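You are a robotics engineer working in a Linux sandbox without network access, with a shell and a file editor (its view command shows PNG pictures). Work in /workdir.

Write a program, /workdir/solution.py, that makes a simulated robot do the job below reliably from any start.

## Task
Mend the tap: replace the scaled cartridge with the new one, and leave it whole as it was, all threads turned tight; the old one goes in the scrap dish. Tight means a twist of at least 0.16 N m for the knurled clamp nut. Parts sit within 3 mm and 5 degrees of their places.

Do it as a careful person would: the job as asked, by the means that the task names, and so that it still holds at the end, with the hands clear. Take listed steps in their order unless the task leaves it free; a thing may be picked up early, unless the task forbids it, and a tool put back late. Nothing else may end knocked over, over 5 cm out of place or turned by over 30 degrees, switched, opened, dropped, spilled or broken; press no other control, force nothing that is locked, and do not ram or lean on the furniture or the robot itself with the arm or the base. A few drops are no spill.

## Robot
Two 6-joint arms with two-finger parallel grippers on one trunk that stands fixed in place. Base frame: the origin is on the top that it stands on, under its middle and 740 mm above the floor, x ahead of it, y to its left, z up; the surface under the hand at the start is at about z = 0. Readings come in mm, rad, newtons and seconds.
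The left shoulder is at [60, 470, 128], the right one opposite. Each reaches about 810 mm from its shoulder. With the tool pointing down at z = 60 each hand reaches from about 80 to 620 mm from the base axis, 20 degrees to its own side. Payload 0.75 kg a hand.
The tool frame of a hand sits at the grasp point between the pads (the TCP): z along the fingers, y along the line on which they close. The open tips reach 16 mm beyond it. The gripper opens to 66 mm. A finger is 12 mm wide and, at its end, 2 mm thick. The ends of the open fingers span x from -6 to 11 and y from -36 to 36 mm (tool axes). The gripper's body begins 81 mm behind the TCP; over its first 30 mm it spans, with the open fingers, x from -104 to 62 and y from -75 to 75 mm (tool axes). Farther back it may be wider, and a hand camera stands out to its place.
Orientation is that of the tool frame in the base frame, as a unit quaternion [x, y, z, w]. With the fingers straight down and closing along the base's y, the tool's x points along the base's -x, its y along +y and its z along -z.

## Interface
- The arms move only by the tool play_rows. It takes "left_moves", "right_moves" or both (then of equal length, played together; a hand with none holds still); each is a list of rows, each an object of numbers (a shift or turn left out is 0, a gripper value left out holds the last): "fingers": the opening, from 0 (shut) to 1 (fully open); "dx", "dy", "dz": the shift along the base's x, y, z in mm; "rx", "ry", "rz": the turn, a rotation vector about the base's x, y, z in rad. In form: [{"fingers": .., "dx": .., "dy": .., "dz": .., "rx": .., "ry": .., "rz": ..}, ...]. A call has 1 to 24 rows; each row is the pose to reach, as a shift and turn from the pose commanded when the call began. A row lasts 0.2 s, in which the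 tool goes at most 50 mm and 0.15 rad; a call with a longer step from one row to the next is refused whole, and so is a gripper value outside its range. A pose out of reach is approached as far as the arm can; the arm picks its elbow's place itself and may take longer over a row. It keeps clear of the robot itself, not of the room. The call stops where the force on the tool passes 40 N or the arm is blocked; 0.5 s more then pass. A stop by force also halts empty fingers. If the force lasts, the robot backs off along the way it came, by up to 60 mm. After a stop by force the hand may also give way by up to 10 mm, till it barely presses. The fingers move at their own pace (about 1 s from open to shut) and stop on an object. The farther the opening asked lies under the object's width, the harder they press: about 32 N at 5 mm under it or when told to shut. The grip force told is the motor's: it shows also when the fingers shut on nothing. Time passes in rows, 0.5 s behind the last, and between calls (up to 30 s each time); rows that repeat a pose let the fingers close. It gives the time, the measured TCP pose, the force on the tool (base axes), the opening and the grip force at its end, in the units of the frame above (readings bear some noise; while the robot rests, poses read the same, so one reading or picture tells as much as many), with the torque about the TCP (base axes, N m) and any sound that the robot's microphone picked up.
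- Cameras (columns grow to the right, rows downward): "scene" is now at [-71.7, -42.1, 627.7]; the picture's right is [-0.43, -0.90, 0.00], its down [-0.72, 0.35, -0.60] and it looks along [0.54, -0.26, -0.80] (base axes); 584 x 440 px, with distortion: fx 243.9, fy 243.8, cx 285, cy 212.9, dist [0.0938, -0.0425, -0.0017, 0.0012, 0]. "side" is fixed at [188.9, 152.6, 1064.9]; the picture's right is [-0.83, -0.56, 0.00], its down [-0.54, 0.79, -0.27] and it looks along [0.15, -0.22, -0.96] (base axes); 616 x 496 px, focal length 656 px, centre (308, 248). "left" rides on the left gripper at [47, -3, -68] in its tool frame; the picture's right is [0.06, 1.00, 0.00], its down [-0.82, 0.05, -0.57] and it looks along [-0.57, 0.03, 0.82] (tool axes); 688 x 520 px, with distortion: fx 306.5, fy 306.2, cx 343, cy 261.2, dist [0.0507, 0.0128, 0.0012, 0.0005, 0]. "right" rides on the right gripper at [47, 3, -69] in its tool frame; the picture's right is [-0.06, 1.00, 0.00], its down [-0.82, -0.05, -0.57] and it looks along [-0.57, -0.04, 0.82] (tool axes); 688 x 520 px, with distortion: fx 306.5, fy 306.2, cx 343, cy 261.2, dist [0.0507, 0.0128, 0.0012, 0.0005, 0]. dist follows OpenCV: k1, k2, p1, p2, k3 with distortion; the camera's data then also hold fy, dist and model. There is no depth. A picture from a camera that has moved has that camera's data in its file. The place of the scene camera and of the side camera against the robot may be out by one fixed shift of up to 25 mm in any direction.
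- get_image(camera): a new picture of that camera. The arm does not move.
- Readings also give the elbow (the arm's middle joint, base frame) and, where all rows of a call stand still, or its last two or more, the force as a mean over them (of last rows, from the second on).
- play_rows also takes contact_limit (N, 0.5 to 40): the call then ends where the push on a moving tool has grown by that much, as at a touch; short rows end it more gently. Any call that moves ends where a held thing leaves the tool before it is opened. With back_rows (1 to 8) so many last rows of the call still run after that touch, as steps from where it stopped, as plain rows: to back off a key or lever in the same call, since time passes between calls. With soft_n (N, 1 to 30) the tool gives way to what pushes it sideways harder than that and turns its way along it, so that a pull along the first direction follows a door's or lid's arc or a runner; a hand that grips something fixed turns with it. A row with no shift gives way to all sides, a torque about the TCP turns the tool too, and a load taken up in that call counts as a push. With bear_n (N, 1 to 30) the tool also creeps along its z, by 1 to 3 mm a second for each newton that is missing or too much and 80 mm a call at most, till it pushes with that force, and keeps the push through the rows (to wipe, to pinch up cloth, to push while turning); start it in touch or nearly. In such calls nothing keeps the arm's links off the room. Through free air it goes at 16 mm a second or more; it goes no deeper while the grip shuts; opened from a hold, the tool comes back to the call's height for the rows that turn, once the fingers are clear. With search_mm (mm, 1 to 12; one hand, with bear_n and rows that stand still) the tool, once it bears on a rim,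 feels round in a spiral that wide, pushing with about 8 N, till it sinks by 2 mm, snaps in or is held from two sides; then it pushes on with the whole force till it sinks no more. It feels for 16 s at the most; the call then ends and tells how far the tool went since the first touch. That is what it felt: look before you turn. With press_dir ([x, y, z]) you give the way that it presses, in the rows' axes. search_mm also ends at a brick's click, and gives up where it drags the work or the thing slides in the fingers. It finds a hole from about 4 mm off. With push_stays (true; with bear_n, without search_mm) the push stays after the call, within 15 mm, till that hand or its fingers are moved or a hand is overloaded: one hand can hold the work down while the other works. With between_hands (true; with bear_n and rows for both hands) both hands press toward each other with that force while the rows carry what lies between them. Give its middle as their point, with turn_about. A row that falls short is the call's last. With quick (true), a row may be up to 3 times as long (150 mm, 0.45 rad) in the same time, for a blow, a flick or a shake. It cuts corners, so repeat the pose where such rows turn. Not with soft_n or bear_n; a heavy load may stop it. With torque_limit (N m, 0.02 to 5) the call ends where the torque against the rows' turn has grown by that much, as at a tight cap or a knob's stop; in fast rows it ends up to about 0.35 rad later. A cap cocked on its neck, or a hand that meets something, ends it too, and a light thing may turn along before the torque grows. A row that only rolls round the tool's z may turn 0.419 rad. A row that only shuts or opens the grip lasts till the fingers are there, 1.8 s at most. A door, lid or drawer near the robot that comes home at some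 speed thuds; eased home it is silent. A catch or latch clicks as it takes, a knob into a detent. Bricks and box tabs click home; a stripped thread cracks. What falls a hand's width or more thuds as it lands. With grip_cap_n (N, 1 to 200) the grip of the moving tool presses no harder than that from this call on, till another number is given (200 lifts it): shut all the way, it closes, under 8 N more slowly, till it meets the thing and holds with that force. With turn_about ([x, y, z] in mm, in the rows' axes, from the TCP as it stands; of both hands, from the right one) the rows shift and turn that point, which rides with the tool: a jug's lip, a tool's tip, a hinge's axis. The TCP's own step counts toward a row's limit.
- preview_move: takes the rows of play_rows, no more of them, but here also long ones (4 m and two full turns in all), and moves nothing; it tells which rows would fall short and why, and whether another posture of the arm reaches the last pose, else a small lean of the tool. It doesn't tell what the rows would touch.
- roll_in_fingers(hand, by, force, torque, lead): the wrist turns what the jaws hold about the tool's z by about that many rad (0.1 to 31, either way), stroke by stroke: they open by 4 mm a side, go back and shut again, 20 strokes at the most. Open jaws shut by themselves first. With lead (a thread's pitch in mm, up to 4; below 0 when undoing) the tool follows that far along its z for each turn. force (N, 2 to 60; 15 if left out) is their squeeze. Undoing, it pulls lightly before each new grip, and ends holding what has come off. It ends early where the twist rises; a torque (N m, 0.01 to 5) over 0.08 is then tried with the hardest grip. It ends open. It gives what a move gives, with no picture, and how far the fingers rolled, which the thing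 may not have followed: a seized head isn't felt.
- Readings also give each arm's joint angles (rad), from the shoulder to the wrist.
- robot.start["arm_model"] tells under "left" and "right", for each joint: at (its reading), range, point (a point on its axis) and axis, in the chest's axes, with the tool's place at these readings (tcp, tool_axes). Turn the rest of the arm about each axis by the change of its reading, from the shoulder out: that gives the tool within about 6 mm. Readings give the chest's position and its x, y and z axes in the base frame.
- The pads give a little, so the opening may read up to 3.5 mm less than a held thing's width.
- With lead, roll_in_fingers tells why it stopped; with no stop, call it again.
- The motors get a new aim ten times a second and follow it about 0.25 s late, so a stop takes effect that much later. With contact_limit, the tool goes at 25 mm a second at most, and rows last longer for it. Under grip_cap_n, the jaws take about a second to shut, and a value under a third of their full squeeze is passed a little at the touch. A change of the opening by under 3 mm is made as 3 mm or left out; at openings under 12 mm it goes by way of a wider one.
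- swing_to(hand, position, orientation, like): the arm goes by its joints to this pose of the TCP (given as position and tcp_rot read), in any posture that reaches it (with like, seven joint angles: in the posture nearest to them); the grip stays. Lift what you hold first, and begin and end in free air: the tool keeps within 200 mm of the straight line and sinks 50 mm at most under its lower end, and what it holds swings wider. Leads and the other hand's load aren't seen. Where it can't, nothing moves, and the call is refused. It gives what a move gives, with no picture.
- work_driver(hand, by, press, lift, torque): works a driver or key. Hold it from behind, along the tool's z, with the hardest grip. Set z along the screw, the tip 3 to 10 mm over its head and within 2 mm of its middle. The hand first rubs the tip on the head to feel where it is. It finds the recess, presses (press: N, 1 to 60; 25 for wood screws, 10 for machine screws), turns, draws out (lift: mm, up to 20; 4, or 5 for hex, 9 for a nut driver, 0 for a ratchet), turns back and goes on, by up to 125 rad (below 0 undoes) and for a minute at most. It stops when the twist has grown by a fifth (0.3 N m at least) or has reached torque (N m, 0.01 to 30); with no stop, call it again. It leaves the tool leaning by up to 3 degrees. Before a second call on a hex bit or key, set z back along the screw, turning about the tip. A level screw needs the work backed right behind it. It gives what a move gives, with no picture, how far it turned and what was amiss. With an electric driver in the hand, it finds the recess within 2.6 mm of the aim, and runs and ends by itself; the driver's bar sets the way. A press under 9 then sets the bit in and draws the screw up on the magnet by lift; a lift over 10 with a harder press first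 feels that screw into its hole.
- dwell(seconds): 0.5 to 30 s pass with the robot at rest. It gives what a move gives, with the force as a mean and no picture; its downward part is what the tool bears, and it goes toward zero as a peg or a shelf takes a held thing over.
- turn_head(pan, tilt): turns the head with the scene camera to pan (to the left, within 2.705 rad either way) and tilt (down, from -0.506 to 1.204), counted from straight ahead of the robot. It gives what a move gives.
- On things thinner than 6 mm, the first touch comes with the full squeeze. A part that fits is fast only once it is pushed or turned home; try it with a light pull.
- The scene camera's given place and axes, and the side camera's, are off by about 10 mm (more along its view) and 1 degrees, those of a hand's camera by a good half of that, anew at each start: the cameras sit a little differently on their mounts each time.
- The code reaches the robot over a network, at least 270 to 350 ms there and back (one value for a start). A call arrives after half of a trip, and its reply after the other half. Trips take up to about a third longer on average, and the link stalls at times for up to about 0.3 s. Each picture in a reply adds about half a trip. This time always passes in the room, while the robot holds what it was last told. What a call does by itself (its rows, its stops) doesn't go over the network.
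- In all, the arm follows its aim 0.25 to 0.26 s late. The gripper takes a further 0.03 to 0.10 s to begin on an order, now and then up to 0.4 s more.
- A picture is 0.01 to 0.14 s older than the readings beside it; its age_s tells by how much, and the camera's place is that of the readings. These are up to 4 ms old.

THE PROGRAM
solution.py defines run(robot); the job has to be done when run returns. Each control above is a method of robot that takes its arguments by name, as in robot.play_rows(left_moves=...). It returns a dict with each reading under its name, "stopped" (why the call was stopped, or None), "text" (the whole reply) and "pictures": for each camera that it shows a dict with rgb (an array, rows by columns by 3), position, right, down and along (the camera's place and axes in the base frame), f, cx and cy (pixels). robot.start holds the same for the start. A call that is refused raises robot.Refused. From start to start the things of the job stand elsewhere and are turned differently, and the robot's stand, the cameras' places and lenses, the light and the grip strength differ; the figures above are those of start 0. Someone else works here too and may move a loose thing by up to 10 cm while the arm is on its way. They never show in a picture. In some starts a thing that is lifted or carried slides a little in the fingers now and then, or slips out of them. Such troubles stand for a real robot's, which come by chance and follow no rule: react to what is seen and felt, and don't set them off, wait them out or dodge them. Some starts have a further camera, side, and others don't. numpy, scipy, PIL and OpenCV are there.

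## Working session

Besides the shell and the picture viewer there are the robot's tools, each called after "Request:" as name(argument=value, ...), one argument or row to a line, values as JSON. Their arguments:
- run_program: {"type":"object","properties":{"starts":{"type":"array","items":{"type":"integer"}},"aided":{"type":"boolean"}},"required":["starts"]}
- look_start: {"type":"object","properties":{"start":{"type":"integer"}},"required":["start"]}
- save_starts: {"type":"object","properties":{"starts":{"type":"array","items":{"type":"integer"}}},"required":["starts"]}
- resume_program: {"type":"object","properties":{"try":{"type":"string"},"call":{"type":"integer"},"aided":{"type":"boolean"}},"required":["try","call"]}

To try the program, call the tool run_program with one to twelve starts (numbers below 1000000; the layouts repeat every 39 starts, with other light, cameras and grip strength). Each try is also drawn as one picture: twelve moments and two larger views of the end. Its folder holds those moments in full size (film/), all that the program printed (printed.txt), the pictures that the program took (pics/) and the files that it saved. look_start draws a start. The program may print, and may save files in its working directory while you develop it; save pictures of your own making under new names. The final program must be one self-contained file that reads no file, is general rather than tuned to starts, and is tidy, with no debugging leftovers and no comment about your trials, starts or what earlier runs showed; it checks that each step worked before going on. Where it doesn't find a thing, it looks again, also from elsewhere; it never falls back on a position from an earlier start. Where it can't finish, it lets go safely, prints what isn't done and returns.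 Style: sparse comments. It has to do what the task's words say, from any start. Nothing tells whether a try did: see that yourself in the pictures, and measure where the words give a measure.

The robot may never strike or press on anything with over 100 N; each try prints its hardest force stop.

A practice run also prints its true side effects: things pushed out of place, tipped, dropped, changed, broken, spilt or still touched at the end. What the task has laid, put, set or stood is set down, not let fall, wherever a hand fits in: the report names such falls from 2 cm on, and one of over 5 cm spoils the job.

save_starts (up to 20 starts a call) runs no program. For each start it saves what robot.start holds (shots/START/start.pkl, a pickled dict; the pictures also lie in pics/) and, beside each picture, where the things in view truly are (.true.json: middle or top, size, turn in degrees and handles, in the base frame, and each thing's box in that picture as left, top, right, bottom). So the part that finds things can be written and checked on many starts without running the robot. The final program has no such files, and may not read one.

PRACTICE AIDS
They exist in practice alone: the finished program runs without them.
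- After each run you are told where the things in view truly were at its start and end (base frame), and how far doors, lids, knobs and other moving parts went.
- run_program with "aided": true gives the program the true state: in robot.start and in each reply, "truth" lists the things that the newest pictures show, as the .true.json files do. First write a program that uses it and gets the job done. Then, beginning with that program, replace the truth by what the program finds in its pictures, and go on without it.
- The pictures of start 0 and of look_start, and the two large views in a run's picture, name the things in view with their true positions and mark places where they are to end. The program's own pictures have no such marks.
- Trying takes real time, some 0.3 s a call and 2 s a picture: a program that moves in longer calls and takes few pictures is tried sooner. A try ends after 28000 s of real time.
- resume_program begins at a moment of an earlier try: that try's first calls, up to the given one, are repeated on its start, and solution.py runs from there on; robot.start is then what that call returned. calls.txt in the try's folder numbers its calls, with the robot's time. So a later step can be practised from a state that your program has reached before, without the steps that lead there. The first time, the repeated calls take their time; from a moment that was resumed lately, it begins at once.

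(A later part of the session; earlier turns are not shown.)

```bash
cd /workdir && cat src/b_see.py src/c_parts.py
```

```text
BOARD_TOP = 8.0
BOARD_HALF = np.array([165.0, 340.0])
BOARD_COLOUR = np.array([96.0, 120.0, 103.0], np.float32)
PLATE_TOP = 21.7
PLATE_HALF = np.array([74.8, 59.8])
AXIS_ON_PLATE = -20.0
# Outline of a finger as its camera sees it: tool x, distance from the pad, tool z.
FINGER = np.array([[22, 80, -30], [22, 30, -30], [16.9, 26.2, -30], [9.2, 0.1, 16], [-0.8, 0, 15.6], [-24.4, 6.6, -50]])


def greenness(rgb):
    return rgb[..., 1] - (rgb[..., 0] + rgb[..., 2]) / 2


def sample(image, uv):
    shape = uv.shape[:-1]
    uv = uv.reshape(-1, 2).astype(np.float32)
    grid = np.resize(uv, (len(uv) // 4096 + 1, min(4096, len(uv) + 1), 2))
    values = cv2.remap(image, grid, None, cv2.INTER_LINEAR, borderMode=cv2.BORDER_REPLICATE)
    return values.reshape((-1,) + image.shape[2:])[:len(uv)].reshape(shape + image.shape[2:])


def grid(*axes):
    return np.stack(np.meshgrid(*axes, indexing="ij"), -1)


class Picture:
    """A picture in colours scaled to those of the board, with the camera's model."""

    def __init__(self, shot, arm=None):
        self.shot, self.arm, self.colours = shot, arm, {}
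        if arm:
            self.reading, self.width = arm.reading, arm.width
        rgb = cv2.GaussianBlur(shot["rgb"].astype(np.float32), (0, 0), 0.8)
        some = rgb[::4, ::4].reshape(-1, 3)
        level = some.mean(1)
        board = some[(level > 45) & (greenness(some) > 0.11 * level) & (np.abs(some[:, 2] / (some[:, 1] + 1) - 0.78) < 0.22)]
        self.rgb = rgb * BOARD_COLOUR / np.median(board, 0) if len(board) > 200 else rgb
        self.green = greenness(self.rgb)
        self.grey = self.rgb.mean(2)
        self.root = np.sqrt(self.rgb + 10)
        self.free = np.ones(self.grey.shape, np.float32)
        self.camera = camera_pose(shot)

    def project(self, points, camera=None):
        camera = self.camera if camera is None else camera
        p = (points - camera[:3, 3]) @ camera[:3, :3]
        depth = np.maximum(p[..., 2], 1.0)
        x, y = p[..., 0] / depth, p[..., 1] / depth
        k1, k2, p1, p2, k3 = self.shot["dist"]
        r = np.minimum(x * x + y * y, 3.0)
        a = 1 + r * (k1 + r * (k2 + r * k3))
        return np.stack([self.shot["f"] * (x * a + 2 * p1 * x * y + p2 * (r + 2 * x * x)) + self.shot["cx"],
                         self.shot["fy"] * (y * a + p1 * (r + 2 * y * y) + 2 * p2 * x * y) + self.shot["cy"]], -1)

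    def likeness(self, colour):
        """How much each pixel is of a colour, from 0 to 1."""
        if colour not in self.colours:
            r, g, b = np.moveaxis(self.rgb, -1, 0) / (self.grey + 8)
            green = np.minimum(g - (r + b) / 2 - 0.05, g - r) / 0.06
            amount = {"green": green, "not green": 1 - green,
                      "white": np.minimum(1 - green, np.minimum((self.grey - 55) / 20, (0.45 - np.abs(r - b)) / 0.15)),
                      "tan": np.minimum(np.minimum(r - b - 0.08, r - g + 0.02), 0.35 - r + g) / 0.06,
                      "red": np.minimum(r - g - 0.3, 0.35 - g + b) / 0.2,
                      "brass": np.minimum(g - b - 0.25, r - g + 0.15) / 0.2,
                      "blue": (b - np.maximum(r, g) - 0.08) / 0.15}[colour]
            self.colours[colour] = np.clip(amount, 0, 1).astype(np.float32)
        return self.colours[colour]

    def shows(self, uv):
        return sample(self.free, uv) > 0.5

    def mask_fingers(self, mount):
        free = np.zeros(self.grey.shape, np.uint8)
        free[3:-3, 3:-3] = 1
        if self.arm:
            for side in (-1, 1):
                corners = finger_outline(self.width, side)
                line = np.concatenate([np.linspace(a, b, 8) for a, b in zip(corners, corners[1:])])
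                uv = np.clip(self.project(line, mount), -2000, 2000)
                uv = np.r_[uv, [[uv[-1, 0], 2000], [side * 2000, 2000], [side * 2000, uv[0, 1]]]].astype(np.int32)
                cv2.fillPoly(free, [uv], 0)
                cv2.polylines(free, [uv], True, 0, 5)
        self.free = free.astype(np.float32)

    def normals(self, points, outward, along, camera):
        """Pixels of edge points, and the edge's normals in the picture."""
        uv = self.project(points, camera)
        normal = unit(self.project(points + 0.2 * along, camera) - uv)[:, ::-1] * (1, -1)
        side = np.sign(((self.project(points + 0.2 * outward, camera) - uv) * normal).sum(1))
        return uv, normal * side[:, None]

    def find_edges(self, channel, uv, normal, reach, least):
        """The strongest rise of a channel along each normal, and the grey before and behind it."""
        steps = np.arange(-np.ceil(reach.max()) - 3, np.ceil(reach.max()) + 3.1, 0.5)
        line = uv[:, None] + normal[:, None] * steps[:, None]
        along = normal[:, None, ::-1] * (1, -1)
        profile = np.mean([sample(channel, line + along * k) for k in range(-2, 3)], 0)
        rise, steps = profile[:, 6:] - profile[:, :-6], steps[3:-3]
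        best = np.where(np.abs(steps) <= reach[:, None], rise, -np.inf).argmax(1)
        a, b, c = (rise[np.arange(len(uv)), best + k] for k in (-1, 0, 1))
        found = uv + normal * (steps[best] + 0.25 * np.clip((a - c) / np.minimum(a - 2 * b + c, -1e-6), -2, 2))[:, None]
        good = (b > least) & (b >= a) & (b >= c)
        return found, good, sample(self.grey, found - 2.5 * normal), sample(self.grey, found + 2.5 * normal)

    def find_rectangle(self, half, height, green_inside, yaws):
        """Searches the work top for a rectangle that is green only inside, or only outside."""
        step = 3.0
        spots = grid(np.arange(60, 660, step), np.arange(-560, 560, step), [height])[:, :, 0]
        uv = self.project(spots)
        rgb = sample(self.rgb, uv)
        level = rgb.mean(-1) + 5
        green = np.clip(greenness(rgb) / level / 0.08 - 1, -1, 1)
        if not green_inside:
            plain = (np.ptp(rgb, axis=-1) < 0.45 * level) & (level < 135)
            green = np.where((green < 0) & ~plain, -0.1, green)
        green = (green * self.shows(uv)).astype(np.float32)
        span = np.arange(-np.ceil(norm(half) / step) - 6, np.ceil(norm(half) / step) + 7) * step
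        best = (-1.0, None)
        for yaw in yaws:
            inside = (half - np.abs(grid(span, span) @ turn(2, yaw)[:2, :2])).min(-1)
            kernel = np.clip(inside / step, -1, 1) * (np.abs(inside) < 15) * (1 if green_inside else -1)
            score = cv2.filter2D(green, -1, (kernel / np.abs(kernel).sum()).astype(np.float32),
                                 borderType=cv2.BORDER_CONSTANT)
            if score.max() > best[0]:
                best = score.max(), np.r_[spots.reshape(-1, 3)[score.argmax(), :2], yaw]
        return best


def in_sight(points, picture, blockers, margin=-0.15):
    shown = np.ones(len(points), bool)
    for part, pose in blockers:
        back = np.linalg.inv(pose)
        shown &= ~part.hides(apply(back, points), apply(back, picture.camera[None, :3, 3])[0], margin)
    return shown


def finger_outline(width, side):
    return (FINGER + (0, width / 2, 0)) * (1, side, 1)


def rectangle_outline(half, top, eye, count):
    """Points, outward and edge directions of the outline of a slab on the board, seen from eye."""
    points, outward = [], []
    for out in np.array([(1, 0), (0, 1), (-1, 0), (0, -1)]):
        line = half * (out + np.linspace(-0.96, 0.96, count)[:, None] * out[::-1])
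        points.append(np.c_[line, np.full(count, BOARD_TOP if (eye[:2] - half * out) @ out > 0 else top)])
        outward += [np.r_[out, 0]] * count
    return np.vstack(points), np.array(outward), np.cross(UP, outward)


class Survey:
    """Kalman filter of the joints' offsets, the cameras' mounts and the places of board and tap."""

    OFFSET = {"left": slice(0, 6), "right": slice(12, 18)}
    MOUNT = {"left": slice(6, 12), "right": slice(18, 24)}
    HEAD, BOARD, PLATE, SWAY = slice(24, 30), slice(30, 33), slice(33, 36), slice(36, 42)
    HAND_DOUBT = [0.025] * 6 + [7.0] * 3 + [0.007] * 3
    DOUBT = np.array(HAND_DOUBT * 2 + [20.0] * 3 + [0.02] * 3 + [60.0, 60.0, 0.3] * 2 + [8e-4] * 6)

    def __init__(self):
        self.x = np.zeros(len(self.DOUBT))
        self.cov = np.diag(self.DOUBT**2)

    @property
    def board(self):
        return flat(*self.x[self.BOARD])

    @property
    def tap(self):
        return flat(*self.x[self.PLATE]) @ flat(AXIS_ON_PLATE, 0, 0)

    def doubt_tap(self, mm):
        self.cov[self.PLATE, self.PLATE] += np.diag([mm, mm, mm / 100])**2

    def mount(self, arm, x=None):
        return nudged(arm.given_mount, (self.x if x is None else x)[self.MOUNT[arm.side]])

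    def cameras(self, picture, x):
        """The camera's pose in the base, and in the frames of the things it is checked on."""
        arm = picture.arm
        if arm:
            mount = self.mount(arm, x)
            camera = arm.tool(picture.reading + x[self.OFFSET[arm.side]] + x[self.SWAY]) @ mount
        else:
            mount = camera = nudged(camera_pose(picture.shot), x[self.HEAD])
        return {"base": camera, "fingers": mount, "board": np.linalg.inv(flat(*x[self.BOARD])) @ camera,
                "plate": np.linalg.inv(flat(*x[self.PLATE])) @ camera}

    def place(self, picture):
        cameras = self.cameras(picture, self.x)
        picture.camera = cameras["base"]
        picture.mask_fingers(cameras["fingers"])
        return cameras

    def outline(self, picture, thing, camera):
        if thing == "board":
            points, outward, along = rectangle_outline(BOARD_HALF, BOARD_TOP, camera[:3, 3], 40)
            return points, -outward, along
        if thing == "plate":
            return rectangle_outline(PLATE_HALF, PLATE_TOP, camera[:3, 3], 25)
        points, outward, along = [], [], []
        for side in (-1, 1):
            corners = finger_outline(picture.width, side)
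            for i, first, last, out in ((2, 0.7, 0.95, (1, 0, 0)), (3, 0.2, 0.8, (0, -side, 0)), (4, 0.08, 0.55, (0, -side, 0))):
                way = corners[i + 1] - corners[i]
                points += list(corners[i] + np.linspace(first, last, 6)[:, None] * way)
                outward += [out] * 6
                along += [unit(way)] * 6
        return np.array(points), np.array(outward, float), np.array(along)

    def misses(self, picture, marks):
        """How far the marked points lie from where they are seen, and how that changes with the state."""
        def at(x):
            cameras = self.cameras(picture, x)
            return np.concatenate([((picture.project(points, cameras[thing]) - uv) * normal).sum(1)
                                   for thing, (points, uv, normal) in marks.items()])
        miss, steps = at(self.x), 1e-3 * self.DOUBT
        return miss, np.array([at(self.x + step) - miss for step in np.diag(steps)]).T / steps

    def correct(self, picture, marks, prior, noise):
        mean, cov = prior
        for _ in range(3):
            miss, jac = self.misses(picture, marks)
            weight = 1 / (noise**2 + 2 * miss**2)
            known = np.linalg.inv(cov)
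            self.cov = np.linalg.inv(known + jac.T @ (weight[:, None] * jac))
            self.x = self.x - self.cov @ (jac.T @ (weight * miss) + known @ (self.x - mean))

    def marks(self, picture, things, least_reach, blockers):
        """Edges found near where the things' outlines should be, and the share of each that agrees."""
        cameras, marks, shares = self.place(picture), {}, {}
        for thing in things:
            points, outward, along = self.outline(picture, thing, cameras[thing])
            uv, normal = picture.normals(points, outward, along, cameras[thing])
            jac = self.misses(picture, {thing: (points, uv, normal)})[1]
            reach = np.clip(3 * np.sqrt(((jac @ self.cov) * jac).sum(1)), least_reach, 25)
            if thing == "fingers":
                found, good, before, _ = picture.find_edges(np.minimum(picture.grey, 95), uv, normal, reach, 14)
                shown, good = np.ones(len(uv), bool), good & (before < 70)
            else:
                found, good, before, behind = picture.find_edges(picture.green, uv, normal, reach, 4)
                shown = picture.shows(uv) & picture.shows(found)
                shown &= in_sight(apply(picture.camera @ np.linalg.inv(cameras[thing]), points), picture, blockers, 1.5)
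                good &= shown & ((thing == "plate") | (before > 0.9 * behind))
            marks[thing] = points[good], found[good], normal[good]
            shares[thing] = (good & (norm(found - uv) < 1.5)).sum(), shown.sum()
        return marks, shares

    def update(self, picture, things=("board", "plate"), guess=None, blockers=()):
        """Takes in a picture. Returns how many outline points of each thing agree, of how many in view."""
        self.x[self.SWAY] = self.cov[self.SWAY] = self.cov[:, self.SWAY] = 0
        self.cov[self.SWAY, self.SWAY] = np.diag(self.DOUBT[self.SWAY]**2)
        prior = self.x.copy(), self.cov.copy()
        if guess:
            self.place(picture)
            marks = {}
            for thing, pose in guess.items():
                camera = np.linalg.inv(flat(*pose)) @ picture.camera
                points, outward, along = self.outline(picture, thing, camera)
                marks[thing] = (points, *picture.normals(points, outward, along, camera))
            self.correct(picture, marks, prior, 25.0)
        for least_reach, noise in ((6, 6.0), (4, 3.0), (3, 1.5), (2.5, 1.0)):
            self.correct(picture, self.marks(picture, things, least_reach, blockers)[0], prior, noise)
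        if picture.arm:
            picture.arm.offset = self.x[self.OFFSET[picture.arm.side]] + self.x[self.SWAY]
        return self.marks(picture, things, 2.5, blockers)[1]

    def search_plate(self, picture):
        self.place(picture)
        yaws = self.x[self.PLATE][2] + np.radians(np.arange(-90, 90, 4))
        return picture.find_rectangle(PLATE_HALF, (BOARD_TOP + PLATE_TOP) / 2, False, yaws)


def circle(radius, z, count):
    return radius * turn(2, np.linspace(0, 2 * np.pi, count, endpoint=False))[..., 0] + z * UP


class Part:
    """A round part, with its frame in the middle of its underside.

    solid: radius, bottom and top of its stacked cylinders; limb: the same, after a distance along x.
    edges: radius and height of circles that show; faces: the same, with the colour seen from above.
    seat: height of the underside on the tap; tip: how far above that the fingertips hold it.
    entry: height of the underside at which it meets its first close fit.
    """

    def __init__(self, name, solid, edges=(), faces=(), seat=0, tip=0, entry=0, limb=()):
        self.name, self.edges, self.faces, self.seat, self.tip, self.entry = name, edges, faces, seat, tip, entry
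        self.solid, self.limb = np.array(solid, float), np.array(limb, float).reshape(-1, 4)
        self.blocks = np.vstack([np.insert(self.solid, 0, 0, 1), self.limb])
        self.radius, self.height = self.solid[:, 0].max(), self.solid[:, 2].max()
        self.posts = np.array([(x, 0, radius, top) for x, radius, _, top in self.blocks])
        # The pose is counted from the tap while the part is on it.
        self.on_tap, self.pose = False, None

    def put_on_tap(self):
        self.on_tap, self.pose = True, flat(0, 0, 0, self.seat)

    def hides(self, points, eye, margin=-0.15):
        ray = eye - points
        hidden = np.zeros(len(points), bool)
        for x, radius, bottom, top in self.blocks:
            start = points[:, :2] - (x, 0)
            nearest = -(start * ray[:, :2]).sum(1) / ((ray[:, :2]**2).sum(1) + 1e-9)
            ends = np.sort((np.array([[bottom + 0.2], [top - 0.2]]) - points[:, 2]) / (ray[:, 2] + 1e-9), 0)
            t = np.clip(nearest, np.maximum(ends[0], 0), ends[1])
            hidden |= (ends[1] > 0) & (norm(start + t[:, None] * ray[:, :2]) < radius + margin)
        return hidden

    def outline(self, pose, eye):
        """Points and directions of the edges that show from eye."""
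        eye = (eye - pose[:3, 3]) @ pose[:3, :3]
        points = [circle(radius, z, int(12 + 2 * radius)) for radius, z in self.edges]
        along = [unit(np.cross(UP, ring)) for ring in points]
        for radius, bottom, top in self.solid:
            if norm(eye[:2]) > 1.05 * radius and top - bottom > 5:
                z = np.linspace(bottom + 1.5, top - 1.5, int((top - bottom) / 4))
                for side in (-1, 1):
                    out = turn(2, heading(eye) + side * np.arccos(radius / norm(eye[:2])))[:, 0]
                    points.append(radius * out + z[:, None] * UP)
                    along.append(np.tile(UP, (len(z), 1)))
        points, along = np.vstack(points), np.vstack(along)
        shown = ~self.hides(points, eye)
        return apply(pose, points[shown]), along[shown] @ pose[:3, :3].T

    def match(self, picture, pose, moves, pivot, others=()):
        """Scores the outline after each move (a shift and a turn about the pivot)."""
        eye = picture.camera[:3, 3]
        points, along = self.outline(pose, eye)
        shown = in_sight(points, picture, others)
        if shown.sum() < 8:
            return np.zeros(len(moves))
        points, along = points[shown], along[shown]
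        normal = picture.normals(points, unit(np.cross(along, points - eye)), along, picture.camera)[1]
        uv = picture.project(points + moves[:, None, :3] + np.cross(moves[:, None, 3:], points - pivot))
        apart = np.sort(np.abs(((uv - uv[len(uv) // 2]) * normal).sum(-1)).max(1))
        across = normal * np.clip(0.6 * apart[min(len(apart) - 1, 4)], 1.0, 4.0)
        contrast = norm(sample(picture.root, uv + across) - sample(picture.root, uv - across))
        shown = picture.shows(uv)
        return (shown * contrast / (contrast + 1.0)).sum(1) / np.maximum(shown.sum(1), 0.5 * len(points) + 1)

    def fit(self, picture, pose, ways, pivot=None, first=9, others=()):
        """Searches along the ways (each the largest move), finer and finer. Returns the pose and its score."""
        ways, count = np.array(ways, float), first
        pivot = pose[:3, 3] if pivot is None else pivot
        while True:
            steps = grid(*[np.linspace(-1, 1, count)] * len(ways)).reshape(-1, len(ways))
            scores = self.match(picture, pose, steps @ ways, pivot, others) - 1e-4 * norm(steps)
            move = steps[scores.argmax()] @ ways
            pose = frame(pivot + move[:3], from_rotvec(move[3:])) @ frame(-pivot) @ pose
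            pivot = pivot + move[:3]
            ways, count = ways * 2.4 / (count - 1), 5
            if np.abs(ways[:, :3]).max() < 0.08:
                return pose, scores.max()

    def colour_match(self, picture, poses, rings=None):
        """For each pose, how well the faces' colours agree, and how much of them is in view."""
        agree, shown = [], []
        for radius, z, colour in rings or self.faces:
            uv = picture.project(apply(poses, circle(radius, z, 12)))
            shown.append(picture.shows(uv))
            agree.append(sample(picture.likeness(colour), uv) * shown[-1])
        return np.mean(agree, (0, -1)) / np.maximum(np.mean(shown, (0, -1)), 0.4), np.mean(shown, (0, -1))

    def search(self, pictures, places):
        """Scores places for the part standing there, with the board round it."""
        poses, total, views = frame(places), 0.0, 0.0
        for picture in pictures:
            agree, shown = self.colour_match(picture, poses)
            round_it = self.colour_match(picture, poses, [(self.radius + 5, self.solid[0, 2], "green")])[0]
            total, views = total + shown * agree * np.minimum(0.3 + round_it, 0.8 + 0.2 * round_it), views + shown
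        return total / np.maximum(views, 0.6 + 0.1 * len(pictures))


def lever_turn(picture, pose):
    """By how much the lever is turned from the pose, told by the red and the blue dot on it."""
    span = np.arange(-13, 13.1, 0.25)
    points = grid(span, span, [24.3]).reshape(-1, 3)
    points = points[norm(points[:, :2]) < 13]
    uv = picture.project(apply(pose, points))
    dots = [sample(picture.likeness(colour), uv) > 0.5 for colour in ("red", "blue")]
    if min(dot.sum() for dot in dots) < 120:
        return None
    red, blue = (np.median(points[dot], 0) for dot in dots)
    red, blue = (points[dot & (norm(points - middle) < 5)].mean(0) for dot, middle in zip(dots, (red, blue)))
    return wrap(heading(red - blue) + np.pi / 2) if 9 < norm(red - blue) < 17 else None


def make_cartridge(name, body, boss):
    return Part(name, [(15, 0, 36), (10, 36, 51), (5, 51, 74)], [(15, 0), (15, 36), (10, 36), (10, 51), (5, 51), (5, 74)],
                [(12.5, 36, body), (12.5, 26, body), (7.5, 51, boss), (2, 73, "brass")], seat=98, tip=24, entry=116)


def make_parts():
    return [
        Part("tap", [(26, PLATE_TOP, 98), (19, 98, 116)], limb=[(x, 16, 76, 96) for x in range(36, 109, 12)]),
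        Part("lever", [(24, 0, 20.5), (20, 20.5, 24.3)], [(24, 0), (24, 20.5), (20, 24.3)], [(15, 24.3, "not green")],
             seat=160, tip=4, entry=172, limb=[(x, 13, 14 + x / 6, 25 + x / 6) for x in range(26, 87, 10)]),
        Part("shroud", [(26, 0, 60.8), (25.6, 60.8, 61.4)], [(26, 0), (25.6, 61.4), (8.2, 61.4)],
             [(13, 61.4, "not green"), (22, 61.4, "not green")], seat=98, tip=30, entry=145),
        Part("limiter ring", [(14.9, 0, 8)], [(14.9, 0), (14.9, 8), (5.7, 8)], [(8, 8, "red"), (12.5, 8, "red")],
             seat=149, tip=2.5, entry=172),
        Part("clamp nut", [(22.8, 0, 41.2)], [(22.8, 0), (22.8, 41.2), (11, 41.2)],
             [(14, 41, "brass"), (20, 41, "brass")], seat=104, tip=16, entry=116),
        Part("thrust collar", [(14.9, 0, 8)], [(14.9, 0), (14.9, 8), (10.9, 8)], [(13, 8, "white")],
             seat=134, tip=3, entry=149),
        make_cartridge("old cartridge", "tan", "tan"), make_cartridge("new cartridge", "blue", "white"),
        Part("scrap dish", [(70, 0, 12)], faces=[(25, 4, "red"), (52, 20, "red")])]
```

```bash
cd /workdir && cat dev/wrap.py dev/lib.py dev/ed.py dev/v.py dev/t5.py
```

```text
import pickle as _pk, time as _tm, traceback as _tb, os as _os, io as _io
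class _Rec:
    def __init__(s, robot):
        s._r = robot; s.start = robot.start; s.Refused = robot.Refused; s.log = []; s.t = robot.start.get('t', 0); s.npic = 0; s.truth = {}; s.now = {}; s.n0 = 0; s.job = None; s.pics = []
        s._tr(robot.start)
    def _tr(s, r):
        if r.get('truth'): s.now = {t['name']: t for t in r['truth'] if 'centre' in t}
    def __getattr__(s, name):
        def f(**k):
            r = getattr(s._r, name)(**k); s._tr(r); s.t = r.get('t', s.t)
            d = dict(r)
            if r.get('pictures'):
                s.npic += 1
                d['pictures'] = {c: {a: (cv2.imencode('.png', b)[1] if a == 'rgb' else b) for a, b in p.items()} for c, p in r['pictures'].items()}
                d['state'] = _dumps(s.job)
            s.log.append((name, k, d))
            return r
        return f
def _dumps(o):
    class P(_pk.Pickler):
        def persistent_id(s, x):
            if isinstance(x, _Rec): return 'REC'
            if isinstance(x, Picture): return 'NONE'
            if isinstance(x, type) and globals().get(x.__name__) is x and x.__name__ in ('Job', 'Arm', 'Survey', 'Part'): return x.__name__
    b = _io.BytesIO(); P(b).dump(o); return b.getvalue()
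def _loads(b):
    class U(_pk.Unpickler):
        def persistent_load(s, x): return None if x == 'NONE' else globals().get(x)
    return U(_io.BytesIO(b)).load()
def dbg(*a):
    print(f'{REC.n0 + len(REC.log):4d} p{REC.npic:<3d}', *[np.round(x, 2) if isinstance(x, (float, np.floating)) else x for x in a])
TN = {'tap': 'mixer tap body', 'lever': 'tap lever', 'shroud': 'chrome shroud', 'limiter ring': 'heat limiter ring', 'clamp nut': 'knurled clamp nut', 'old cartridge': 'scaled cartridge'}
def tru(*parts):
    for p in parts:
        t = REC.now.get(TN.get(p.name, p.name))
        if t:
            c = np.array(t['centre'][:2]); a = np.radians(t['yaw'])
            c = c + {'tap': 32.5, 'lever': 36}.get(p.name, 0) * np.array([np.cos(a), np.sin(a)])
            dbg('      T', p.name, c.round(1), 'z', t['foot_top_z'], 'yaw', t['yaw'], 'tilt', t['tilt'])
_steps = Job.steps
def _wrapped(job):
    REC.job = job
    def mk(i, name, step):
        def f():
            dbg('==', i, name, 't', round(REC.t), 'real', round(_tm.time() - T0))
            open(f'ck{i:02d}_{REC.n0 + len(REC.log)}.pkl', 'wb').write(_dumps((job, REC.n0 + len(REC.log), i, REC.truth)))
            return step()
        return f
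    return [(name, mk(i, name, step)) for i, (name, step) in enumerate(_steps(job))][FIRST:LAST]
Job.steps = _wrapped
_run = run
FIRST, LAST = 0, None
def run(robot):
    np.set_printoptions(precision=2, suppress=True, linewidth=200)
    global REC, T0, FIRST
    REC = _Rec(robot); T0 = _tm.time()
    if robot.start.get('t', 0) > 0 and RESUME:
        job, REC.n0, FIRST, REC.truth = _loads(open(RESUME, 'rb').read())
        fresh = {p.name: p for p in make_parts()}
        for p in job.parts:
            for k, v in fresh[p.name].__dict__.items():
                if k not in ('on_tap', 'pose'): setattr(p, k, v)
        def init(s, robot):
            s.__dict__.update(job.__dict__)
        Job.__init__ = init
    try: _run(REC)
    except Exception: print(_tb.format_exc())
    print('real', round(_tm.time() - T0), 'cpu', round(_tm.process_time()), 'calls', len(REC.log), 'pics', REC.npic, 't', round(REC.t))
    _pk.dump((robot.start, REC.log), open('log.pkl', 'wb'))
import sys,glob,pickle,json,time
_src=''.join(open(f).read() for f in sorted(glob.glob('/workdir/src/*.py')))
exec(compile(_src,'/workdir/dev/all.py','exec')); open('/workdir/dev/all.py','w').write(_src)
np.set_printoptions(precision=2,suppress=True,linewidth=200)
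class Fake:
    def __init__(s,start): s.start=start
def draw(pic,uvs,name=None,scale=1):
    im=np.clip(pic.rgb,0,255).astype(np.uint8)[...,::-1].copy()
    im[pic.free<.5,0]=110
    im=cv2.resize(im,None,fx=scale,fy=scale,interpolation=cv2.INTER_CUBIC)
    for uv,c in uvs:
        for u in np.clip(uv.reshape(-1,2),-9,5000): cv2.circle(im,tuple((((u+.5)*scale-.5)*8).astype(int).tolist()),6,c,-1,cv2.LINE_AA,3)
    if name: cv2.imwrite(name,im)
    return im
def tile(ims,cols,name='/workdir/dev/m.png',scale=1):
    H=max(i.shape[0] for i in ims);W=max(i.shape[1] for i in ims)
    ims=[cv2.copyMakeBorder(i,0,H-i.shape[0],0,W-i.shape[1],0) for i in ims]
    while len(ims)%cols: ims.append(ims[0]*0)
    cv2.imwrite(name,cv2.resize(np.vstack([np.hstack(ims[i:i+cols]) for i in range(0,len(ims),cols)]),None,fx=scale,fy=scale,interpolation=cv2.INTER_AREA))
def shots_truth(n):
    T={}
    for f in glob.glob(f'/workdir/shots/{n}/pics/*.true.json'):
        d=json.load(open(f)); d=d if isinstance(d,list) else d.get('things',d.get('truth'))
        for t in d:
            if 'centre' in t: T[t['name']]=t
    return T
def tru(*a): pass
def dbg(*a):
    if VERBOSE: print(*[np.round(x,2) if isinstance(x,(float,np.floating)) else x for x in a])
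VERBOSE=False
def truejob(n):
    st=pickle.load(open(f'/workdir/shots/{n}/start.pkl','rb'));T=shots_truth(n)
    j=Job(Fake(st));S=j.survey
    yaw=np.radians(T['chrome shroud']['yaw']+180);S.x[S.PLATE]=*(np.array(T['chrome shroud']['centre'][:2])+20*np.array([np.cos(yaw),np.sin(yaw)])),yaw
    b=T.get('green work board',dict(centre=[335,-40],yaw=-92));S.x[S.BOARD]=*b['centre'][:2],np.radians(b['yaw']+90)
    j.dish.pose=flat(*T['scrap dish']['centre'][:2],yaw,8);j.new.pose=flat(*T['new cartridge']['centre'][:2],yaw,8);j.facing_known=True
    return j
import io
def loads(b):
    class U(pickle.Unpickler):
        def persistent_load(s,x): return None if x in('NONE','REC') else globals().get(x)
    j=U(io.BytesIO(b)).load()
    job=j[0] if isinstance(j,tuple) else j
    fresh={p.name:p for p in make_parts()}
    for p in job.parts:
        for k,v in fresh[p.name].__dict__.items():
            if k not in('on_tap','pose'): setattr(p,k,v)
    return j
class Log:
    def __init__(s,run):
        s.start,s.L=pickle.load(open(glob.glob(f'/workdir/runs/{run}*/log.pkl')[0],'rb'))
        s.idx=[None]+[i for i,l in enumerate(s.L) if l[0]=='get_image']; s.n=len(s.idx)-1
    def get(s,k,job=None):
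        name,a,r=s.L[s.idx[k]];j=loads(r['state']);cam=a['camera'];sh=dict(r['pictures'][cam]);sh['rgb']=cv2.imdecode(sh['rgb'],1)
        arm={a.side:a for a in j.arms}.get(cam);p=Picture(sh,arm);p.truth={t['name']:t for t in r.get('truth',[]) if 'centre' in t}
        j.survey.place(p)
        return j,p
def overlay(j,p,scale=1,parts=True):
    S=j.survey;cams=S.place(p);U=[]
    m,_=S.marks(p,('board','plate'),3,j.standing())
    for t in('board','plate'):
        U.append((p.project(S.outline(p,t,cams[t])[0],cams[t]),(0,0,255)));U.append((m[t][1],(0,255,255)))
    if parts:
        for part,pose in j.standing():
            if not part.edges: continue
            pts=part.outline(pose,p.camera[:3,3])[0];pts=pts[in_sight(pts,p,j.standing(part))]
            if len(pts): U.append((p.project(pts),(255,0,255)))
    return draw(p,U,scale=scale)
def edit(p,*pairs):
    p='/workdir/src/'+p if '/' not in p else p
    s=open(p).read()
    for a,b in pairs:
        assert s.count(a)==1,(a,s.count(a)); s=s.replace(a,b)
    open(p,'w').write(s)
def between(p,a,b,new):
    p='/workdir/src/'+p if '/' not in p else p
    s=open(p).read();i=s.index(a);j=s.index(b,i+1) if b else len(s)
    open(p,'w').write(s[:i]+new+s[j:])
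from lib import *
# v.py run cols scale crop|- pictures...
G=Log(sys.argv[1]);cols=int(sys.argv[2]);sc=float(sys.argv[3]);ims=[]
for k in sys.argv[5:]:
    raw=k[-1]=='r';k=int(k.strip('r'))
    j,p=G.get(k)
    if raw: im=cv2.resize(p.shot['rgb'][...,::-1],None,fx=max(sc,1),fy=max(sc,1),interpolation=cv2.INTER_CUBIC)
    else:
        j.survey.update(p,blockers=j.standing());im=overlay(j,p,max(sc,1))
    if sys.argv[4]!='-':
        a,b,c,d=(np.array(sys.argv[4].split(','),float)*max(sc,1)).astype(int);im=im[b:d,a:c].copy()
    cv2.putText(im,str(k),(3,22),0,.8,(0,255,255),2);ims.append(im)
tile(ims,cols,scale=min(sc,1))
from lib import *
# offline planning through the whole job
for n in map(int,sys.argv[1:]) if sys.argv[1:] else range(39):
    j=truejob(n);out=[];t0=time.time()
    def take(part,arm,yaw,tilt):
        j.arm=arm;out.append(f'{part.name[:3]}:{arm.side[0]}{np.degrees(tilt):.0f}');j.cur=part
    def park(t): j.cur.on_tap=False;j.cur.pose=t
    def scrap(t): park(t)
    def fit_on(t): j.cur.put_on_tap()
    j.take,j.park,j.scrap,j.fit_on=take,park,scrap,fit_on
    try:
        for p,d in [(p,park) for p in(j.lever,j.shroud,j.ring,j.nut,j.collar)]+[(j.old,scrap)]+[(p,fit_on) for p in(j.new,j.collar,j.nut,j.ring,j.shroud,j.lever)]:
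            for k in range(4):
                if j.carry(p,d): break
            else: raise Trouble('loop')
    except Trouble as e: out.append('FAIL '+str(e))
    arm=min(j.arms,key=lambda a:norm(a.shoulder-j.survey.tap[:3,3]))
    ya=heading(j.survey.tap[:3,3]-arm.shoulder)+np.linspace(-2.8,2.8,30);P=frame(j.survey.tap[:3,3]+136*UP,downward(ya));q=arm.joints(P)
    j.lever.pose=None
    print(n,' '.join(out),'| nut spare %.2f room %.0f'%(arm.spare(q).min(),clearance(arm,q,hand_points(64),j.posts(None,False),j.survey.board).min()),round(time.time()-t0,1))
```

```bash
cd /workdir && ls runs/015_start1 | head -30; grep -v settle runs/015_start1/printed.txt | sed -n 1,130p | cut -c1-200
```

```text
calls.txt
ck07_190.pkl
ck08_216.pkl
film
film.png
log.pkl
pics
printed.txt
solution.py
 190 p0   == 7 put the old cartridge in the scrap dish t 398 real 0
 190 p0    plan old cartridge True right [79.46 27.  ] [ 289.83 -195.21   12.  ]
 194 p1      look 31 31 [326.71  86.01] 54.74 [0.2  0.4  0.29 0.1  0.14 0.05]
 194 p1      measure old cartridge outline 0.53 colour 0.98 [0.45 0.23 0.  ] tilt [0. 0.] spin 0.0 at [327.15  86.24  98.  ]
 194 p1         T old cartridge [320.  89.] z [98.0, 172.0] yaw -125.0 tilt 0
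 203 p2      look 32 32 [326.6   85.79] 54.81 [0.28 0.41 0.34 0.18 0.24 0.04]
 203 p2      measure old cartridge outline 0.55 colour 1.0 [0.1  0.53 0.  ] tilt [0. 0.] spin 0.0 at [327.15  86.55  98.  ]
 204 p2      grip 28.7 22.3
 206 p3      look 33 33 [326.54  85.68] 54.82 [0.17 0.21 0.21 0.09 0.17 0.05]
 206 p3      measure old cartridge outline 0.59 colour 1.0 [ 0.52  1.38 -0.19] tilt [0.23 0.2 ] spin 0.0 at [327.19  87.63 123.26]
 206 p3      measure old cartridge outline 0.61 colour 1.0 [0.03 0.51 0.07] tilt [ 0.02 -0.93] spin 0.0 at [327.21  88.14 123.33]
 206 p3      measure old cartridge outline 0.61 colour 1.0 [0.12 0.63 0.05] tilt [-0.01 -1.06] spin 0.0 at [327.3   88.25 123.31]
 206 p3      in hand [12.39 -0.26 38.04] [-26.45  -0.02] width 28.7
 206 p3         T old cartridge [319.  88.] z [123.0, 198.0] yaw -125.0 tilt 3
 208 p4      look 2 2 [326.43  85.81] 54.85 [-0.27 -0.26 -0.31  0.01 -0.24  0.1 ]
 208 p4      measure old cartridge outline 0.53 colour 1.0 [ 0.2   0.83 -0.02] tilt [-0.59 -0.31] spin 0.0 at [ 292.1  -193.31   95.99]
 208 p4      measure old cartridge outline 0.56 colour 1.0 [0.15 0.58 0.15] tilt [-0.93 -2.16] spin 0.0 at [ 292.25 -192.73   96.13]
 208 p4      measure old cartridge outline 0.57 colour 0.98 [-0.03 -0.09  1.07] tilt [-1.13 -3.23] spin 0.0 at [ 292.07 -193.4    97.05]
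 208 p4      in hand [11.65 -0.3  38.46] [-26.45  -0.02] width 28.7
 208 p4         T old cartridge [ 286. -194.] z [96.0, 172.0] yaw -125.0 tilt 3
 208 p4     find scrap dish 0.89 [ 291.68 -197.51]
 211 p4         push 3.0 went 3.29 [ 289.6  -205.69   51.94] F [ 0.4 -0.3  3.2]
 212 p4         push 3.0 went 0.86 [ 290.35 -205.19   51.09] F [-0.5 -1.6  8.8]
 212 p4      down at [ 292.23 -197.71   11.65]
 216 p5      look 73 73 [326.45  87.75] 54.7 [-0.22 -0.31 -0.24 -0.08 -0.12 -0.02]
 216 p5      measure old cartridge outline 0.58 colour 0.86 [-0.73 -2.42  0.  ] tilt [0. 0.] spin 0.0 at [ 291.51 -200.13   12.  ]
 216 p5         T old cartridge [ 287. -197.] z [12.0, 86.0] yaw -126.0 tilt 0
 216 p5   == 8 fit the new cartridge t 447 real 62
 216 p5    plan new cartridge True left [-54.76  27.  ] [326.45  87.75  98.  ]
 220 p6      look 0 0 [326.46  87.75] 54.7 [-0.    0.07  0.05 -0.04  0.02 -0.03]
 220 p6      measure new cartridge outline 0.59 colour 0.79 [ 1.32 -0.28  0.  ] tilt [0. 0.] spin 0.0 at [433.58 -57.19   8.  ]
 220 p6         T new cartridge [427. -55.] z [8.0, 82.0] yaw 37.0 tilt 0
 224 p7      look 0 0 [326.46  87.74] 54.7 [ 0.06  0.25  0.19 -0.    0.09 -0.02]
 224 p7      measure new cartridge outline 0.57 colour 0.71 [ 0.32 -0.85  0.  ] tilt [0. 0.] spin 0.0 at [433.9  -58.04   8.  ]
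 227 p7      grip 28.7 22.7
 229 p8      look 0 0 [326.49  87.75] 54.7 [-0.28  0.24  0.2  -0.4   0.14 -0.23]
 229 p8      measure new cartridge outline 0.58 colour 0.73 [ 0.78 -0.56 -1.03] tilt [ 0.02 -0.15] spin 0.0 at [435.2 -58.5  83.4]
 229 p8      measure new cartridge outline 0.59 colour 0.73 [ 0.12 -0.29  0.1 ] tilt [-0.4   0.45] spin 0.0 at [435.32 -58.79  83.5 ]
 229 p8      measure new cartridge outline 0.59 colour 0.73 [ 0.24 -0.34  0.03] tilt [-0.4   0.44] spin 0.0 at [435.44 -58.84  83.43]
 229 p8      in hand [15.85  0.33 40.73] [-26.84  -0.39] width 28.7
 229 p8         T new cartridge [427. -56.] z [84.0, 159.0] yaw 37.0 tilt 0
 231 p9      look 6 6 [326.16  87.23] 54.79 [ 0.94 -0.15  0.19  0.3   0.27 -0.24]
 231 p9      measure new cartridge outline 0.6 colour 0.73 [-0.1   0.27  0.13] tilt [-0.51  0.74] spin 0.0 at [326.21  85.1  134.71]
 231 p9      measure new cartridge outline 0.6 colour 0.73 [ 0.06 -0.1  -0.05] tilt [-0.61  0.88] spin 0.0 at [326.27  85.01 134.66]
 231 p9      measure new cartridge outline 0.6 colour 0.73 [ 0.08 -0.12 -0.05] tilt [-0.65  0.94] spin 0.0 at [326.29  84.98 134.66]
 231 p9      in hand [16.03  0.4  40.48] [-26.84  -0.39] width 28.7
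 231 p9         T new cartridge [318.  88.] z [135.0, 209.0] yaw 35.0 tilt 1
 234 p10     look 6 6 [326.18  87.22] 54.84 [ 0.58 -0.23 -0.02  0.23  0.08 -0.08]
 234 p10     measure new cartridge outline 0.6 colour 0.73 [-0.05  0.02 -0.06] tilt [-0.28  0.55] spin 0.0 at [325.77  87.28 122.92]
 234 p10     measure new cartridge outline 0.6 colour 0.73 [0. 0. 0.] tilt [-0.28  0.55] spin 0.0 at [325.77  87.28 122.92]
 234 p10     measure new cartridge outline 0.6 colour 0.73 [-0.01  0.01 -0.  ] tilt [-0.27  0.52] spin 0.0 at [325.76  87.3  122.92]
 234 p10     in hand [16.1   0.37 40.52] [-26.84  -0.39] width 28.7
 234 p10        T new cartridge [318.  90.] z [123.0, 198.0] yaw 36.0 tilt 1
 243 p10        push 4.0 went 3.61 [323.88  91.19 158.65] F [ 0.  -0.4  3.4]
 244 p10        push 4.0 went 2.9 [324.12  90.5  155.76] F [ 0.7 -0.5  6.1]
 245 p10        push 4.0 went 0.94 [324.71  89.93 154.82] F [ 0.9 -1.6  8.9]
 245 p10     sunk to [327.72  85.58 111.54] of [326.18  87.22  98.  ]
 246 p10        push 4.0 went 2.12 [324.83  89.59 152.7 ] F [-0.6  1.1 11.7]
 247 p10        push 4.0 went 2.27 [324.89  89.82 150.43] F [-0.7  0.2 12.4]
 248 p10        push 4.0 went 0.65 [325.07  89.2  149.78] F [-1.8  3.9 16.6]
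 249 p11     look 7 7 [326.18  87.22] 54.84 [ 0.6  -0.2   0.04  0.09  0.12 -0.17]
 249 p11        T new cartridge [320.  88.] z [107.0, 181.0] yaw 36.0 tilt 1
 249 p11        T tap [319.4  88.4] z [8.0, 116.0] yaw -125.0 tilt 0
 249 p11        T new cartridge [320.  88.] z [107.0, 181.0] yaw 36.0 tilt 1
 253 p12     look 6 6 [326.11  87.16] 54.8 [ 0.76 -0.16  0.1   0.3   0.16 -0.13]
 253 p12     measure new cartridge outline 0.59 colour 0.75 [ 0.12 -0.34 -0.1 ] tilt [-0.33  0.65] spin 0.0 at [327.1   86.85 121.95]
 253 p12     measure new cartridge outline 0.59 colour 0.75 [0. 0. 0.] tilt [-0.33  0.65] spin 0.0 at [327.1   86.85 121.95]
 253 p12     measure new cartridge outline 0.59 colour 0.75 [0. 0. 0.] tilt [-0.33  0.65] spin 0.0 at [327.1   86.85 121.95]
 253 p12     in hand [15.85  0.28 40.77] [-26.84  -0.39] width 28.7
 253 p12        T new cartridge [319.  90.] z [122.0, 197.0] yaw 36.0 tilt 2
 263 p12        push 4.0 went 3.87 [323.85  91.47 159.82] F [ 0.4 -0.9  3. ]
 264 p12        push 4.0 went 2.71 [323.89  91.02 157.11] F [ 1.1 -0.9  4.5]
 265 p12        push 4.0 went 1.92 [324.61  90.3  155.19] F [-0.9 -0.4  7.9]
 266 p12        push 4.0 went 2.02 [324.91  90.01 153.17] F [ 1.7 -2.2 10.6]
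 267 p12        push 4.0 went 2.34 [324.72  89.87 150.83] F [-0.5  0.5 11. ]
 268 p12        push 4.0 went 1.09 [325.27  89.14 149.74] F [-0.1  0.8 13.5]
 268 p12     sunk to [328.7   83.77 106.46] of [326.11  87.16  98.  ]
 269 p12        push 4.0 went 0.65 [325.68  88.51 149.09] F [-2.8  4.2 16.6]
 270 p12        push 4.0 went 1.53 [326.35  87.47 147.56] F [-2.4  4.1 17.7]
 271 p12        push 4.0 went 1.78 [326.84  86.84 145.78] F [-3.5  5.4 22.2]
 272 p12        push 4.0 went 1.18 [326.99  86.79 144.59] F [-4.9  4.7 23.4]
 273 p13     look 6 6 [326.    87.04] 54.76 [ 0.87 -0.11  0.2   0.23  0.22 -0.18]
 273 p13        T new cartridge [322.  85.] z [102.0, 179.0] yaw 36.0 tilt 7
 273 p13        T tap [319.4  88.4] z [8.0, 116.0] yaw -125.0 tilt 0
 273 p13        T new cartridge [322.  85.] z [102.0, 179.0] yaw 36.0 tilt 7
 278 p14     look 6 6 [326.05  87.11] 54.75 [ 0.45 -0.17  0.01  0.17  0.1  -0.06]
 278 p14     measure new cartridge outline 0.53 colour 0.66 [ 0.25 -0.28  2.11] tilt [-0.33  0.32] spin 0.0 at [326.5   86.51 125.35]
 278 p14     measure new cartridge outline 0.6 colour 0.66 [-2.42  3.71 -0.14] tilt [ 3.25 -5.  ] spin 0.0 at [324.07  90.23 125.22]
 278 p14     measure new cartridge outline 0.6 colour 0.66 [0. 0. 0.] tilt [ 3.25 -5.  ] spin 0.0 at [324.07  90.23 125.22]
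 278 p14     in hand [18.48  0.37 37.1 ] [-32.33  -0.39] width 28.7
 278 p14        T new cartridge [318.  90.] z [125.0, 201.0] yaw 36.0 tilt 4
 285 p14        push 4.0 went 3.53 [324.73  92.4  155.9 ] F [ 0.3 -0.1  4.8]
 286 p14        push 4.0 went 2.5 [324.63  91.22 153.4 ] F [ 0.7 -0.4  4.9]
 287 p14        push 4.0 went 0.76 [324.85  91.02 152.64] F [ 0.3 -0.9  9.2]
 287 p14     sunk to [328.32  85.96 111.64] of [326.05  87.11  98.  ]
 288 p14        push 4.0 went 1.13 [324.94  90.51 151.51] F [-0.9  1.5 10.8]
 289 p14        push 4.0 went 1.48 [324.86  90.63 150.02] F [-1.4  1.  11.1]
 290 p14        push 4.0 went 2.19 [325.37  90.23 147.83] F [-1.9  1.8 14.7]
 291 p14        push 4.0 went 0.7 [325.79  89.46 147.13] F [-2.2  2.3 14.9]
 292 p15     look 3 3 [325.84  86.85] 54.73 [ 1.1  -0.19  0.21  0.18  0.23 -0.23]
 292 p15        T new cartridge [321.  88.] z [107.0, 181.0] yaw 37.0 tilt 0
 292 p15        T tap [320.4  87.4] z [8.0, 116.0] yaw -125.0 tilt 0
 292 p15        T new cartridge [321.  88.] z [107.0, 181.0] yaw 37.0 tilt 0
 297 p16     look 3 3 [325.9   86.93] 54.75 [ 0.9  -0.19  0.14  0.28  0.23 -0.11]
 297 p16     measure new cartridge outline 0.57 colour 0.71 [0.05 0.02 0.11] tilt [-0.17  0.07] spin 0.0 at [326.42  86.64 123.63]
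 297 p16     measure new cartridge outline 0.57 colour 0.71 [-0.04 -0.1  -0.  ] tilt [-0.25  0.18] spin 0.0 at [326.38  86.54 123.63]
 297 p16     measure new cartridge outline 0.57 colour 0.7 [ 1.06 -1.57 -0.01] tilt [-1.89  2.62] spin 0.0 at [327.48  85.07 123.63]
 297 p16     in hand [18.41  0.43 37.01] [-32.33  -0.39] width 28.6
 297 p16        T new cartridge [318.  90.] z [124.0, 199.0] yaw 36.0 tilt 2
 300 p16        push 4.0 went 2.58 [323.99  92.35 156.33] F [ 0.3 -0.1  3.7]
 301 p16        push 4.0 went 2.88 [324.14  91.09 153.45] F [ 1.  -2.1  4.7]
 302 p16        push 4.0 went 1.05 [324.35  90.91 152.4 ] F [ 0.  -2.2  9.3]
 302 p16     sunk to [327.71  85.95 111.5 ] of [325.9   86.93  98.  ]
 303 p16        push 4.0 went 1.53 [324.8   90.73 150.88] F [ 0.  -0.2  8.4]
 304 p16        push 4.0 went 1.99 [324.82  90.65 148.88] F [-1.4  0.8 11.3]
 305 p16        push 4.0 went 1.72 [324.81  90.51 147.17] F [-1.1  0.2 14.4]
 306 p16        push 4.0 went 1.02 [325.81  89.42 146.14] F [-3.2  2.4 17. ]
 307 p17     look 3 3 [325.91  86.99] 54.68 [ 1.09 -0.32  0.06  0.31  0.18 -0.12]
 307 p17        T new cartridge [321.  88.] z [106.0, 180.0] yaw 37.0 tilt 1
 307 p17        T tap [320.4  87.4] z [8.0, 116.0] yaw -125.0 tilt 0
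 307 p17        T new cartridge [321.  88.] z [106.0, 180.0] yaw 37.0 tilt 1
 312 p18     look 4 4 [325.91  86.88] 54.84 [ 0.78 -0.34 -0.06  0.12  0.07 -0.22]
 312 p18     measure new cartridge outline 0.57 colour 0.69 [-0.03  0.06  0.23] tilt [0.05 0.16] spin 0.0 at [325.35  87.02 123.47]
 312 p18     measure new cartridge outline 0.57 colour 0.69 [-0.09  0.08 -0.08] tilt [ 0.27 -0.16] spin 0.0 at [325.26  87.1  123.39]
 312 p18     measure new cartridge outline 0.56 colour 0.7 [ 0.85 -1.24 -0.12] tilt [-0.86  1.49] spin 0.0 at [326.19  85.78 123.35]
 312 p18     in hand [18.34  0.44 36.79] [-32.33  -0.39] width 28.7
 312 p18        T new cartridge [317.  90.] z [123.0, 198.0] yaw 37.0 tilt 2
 319 p18        push 4.0 went 1.33 [322.45  91.93 156.92] F [ 0.  -0.4  5.5]
 319 p18     sunk to [325.74  87.38 116.2 ] of [325.91  86.88  98.  ]
 320 p19     look 5 5 [325.85  86.82] 54.81 [ 0.61 -0.03  0.22  0.1   0.23 -0.14]
```

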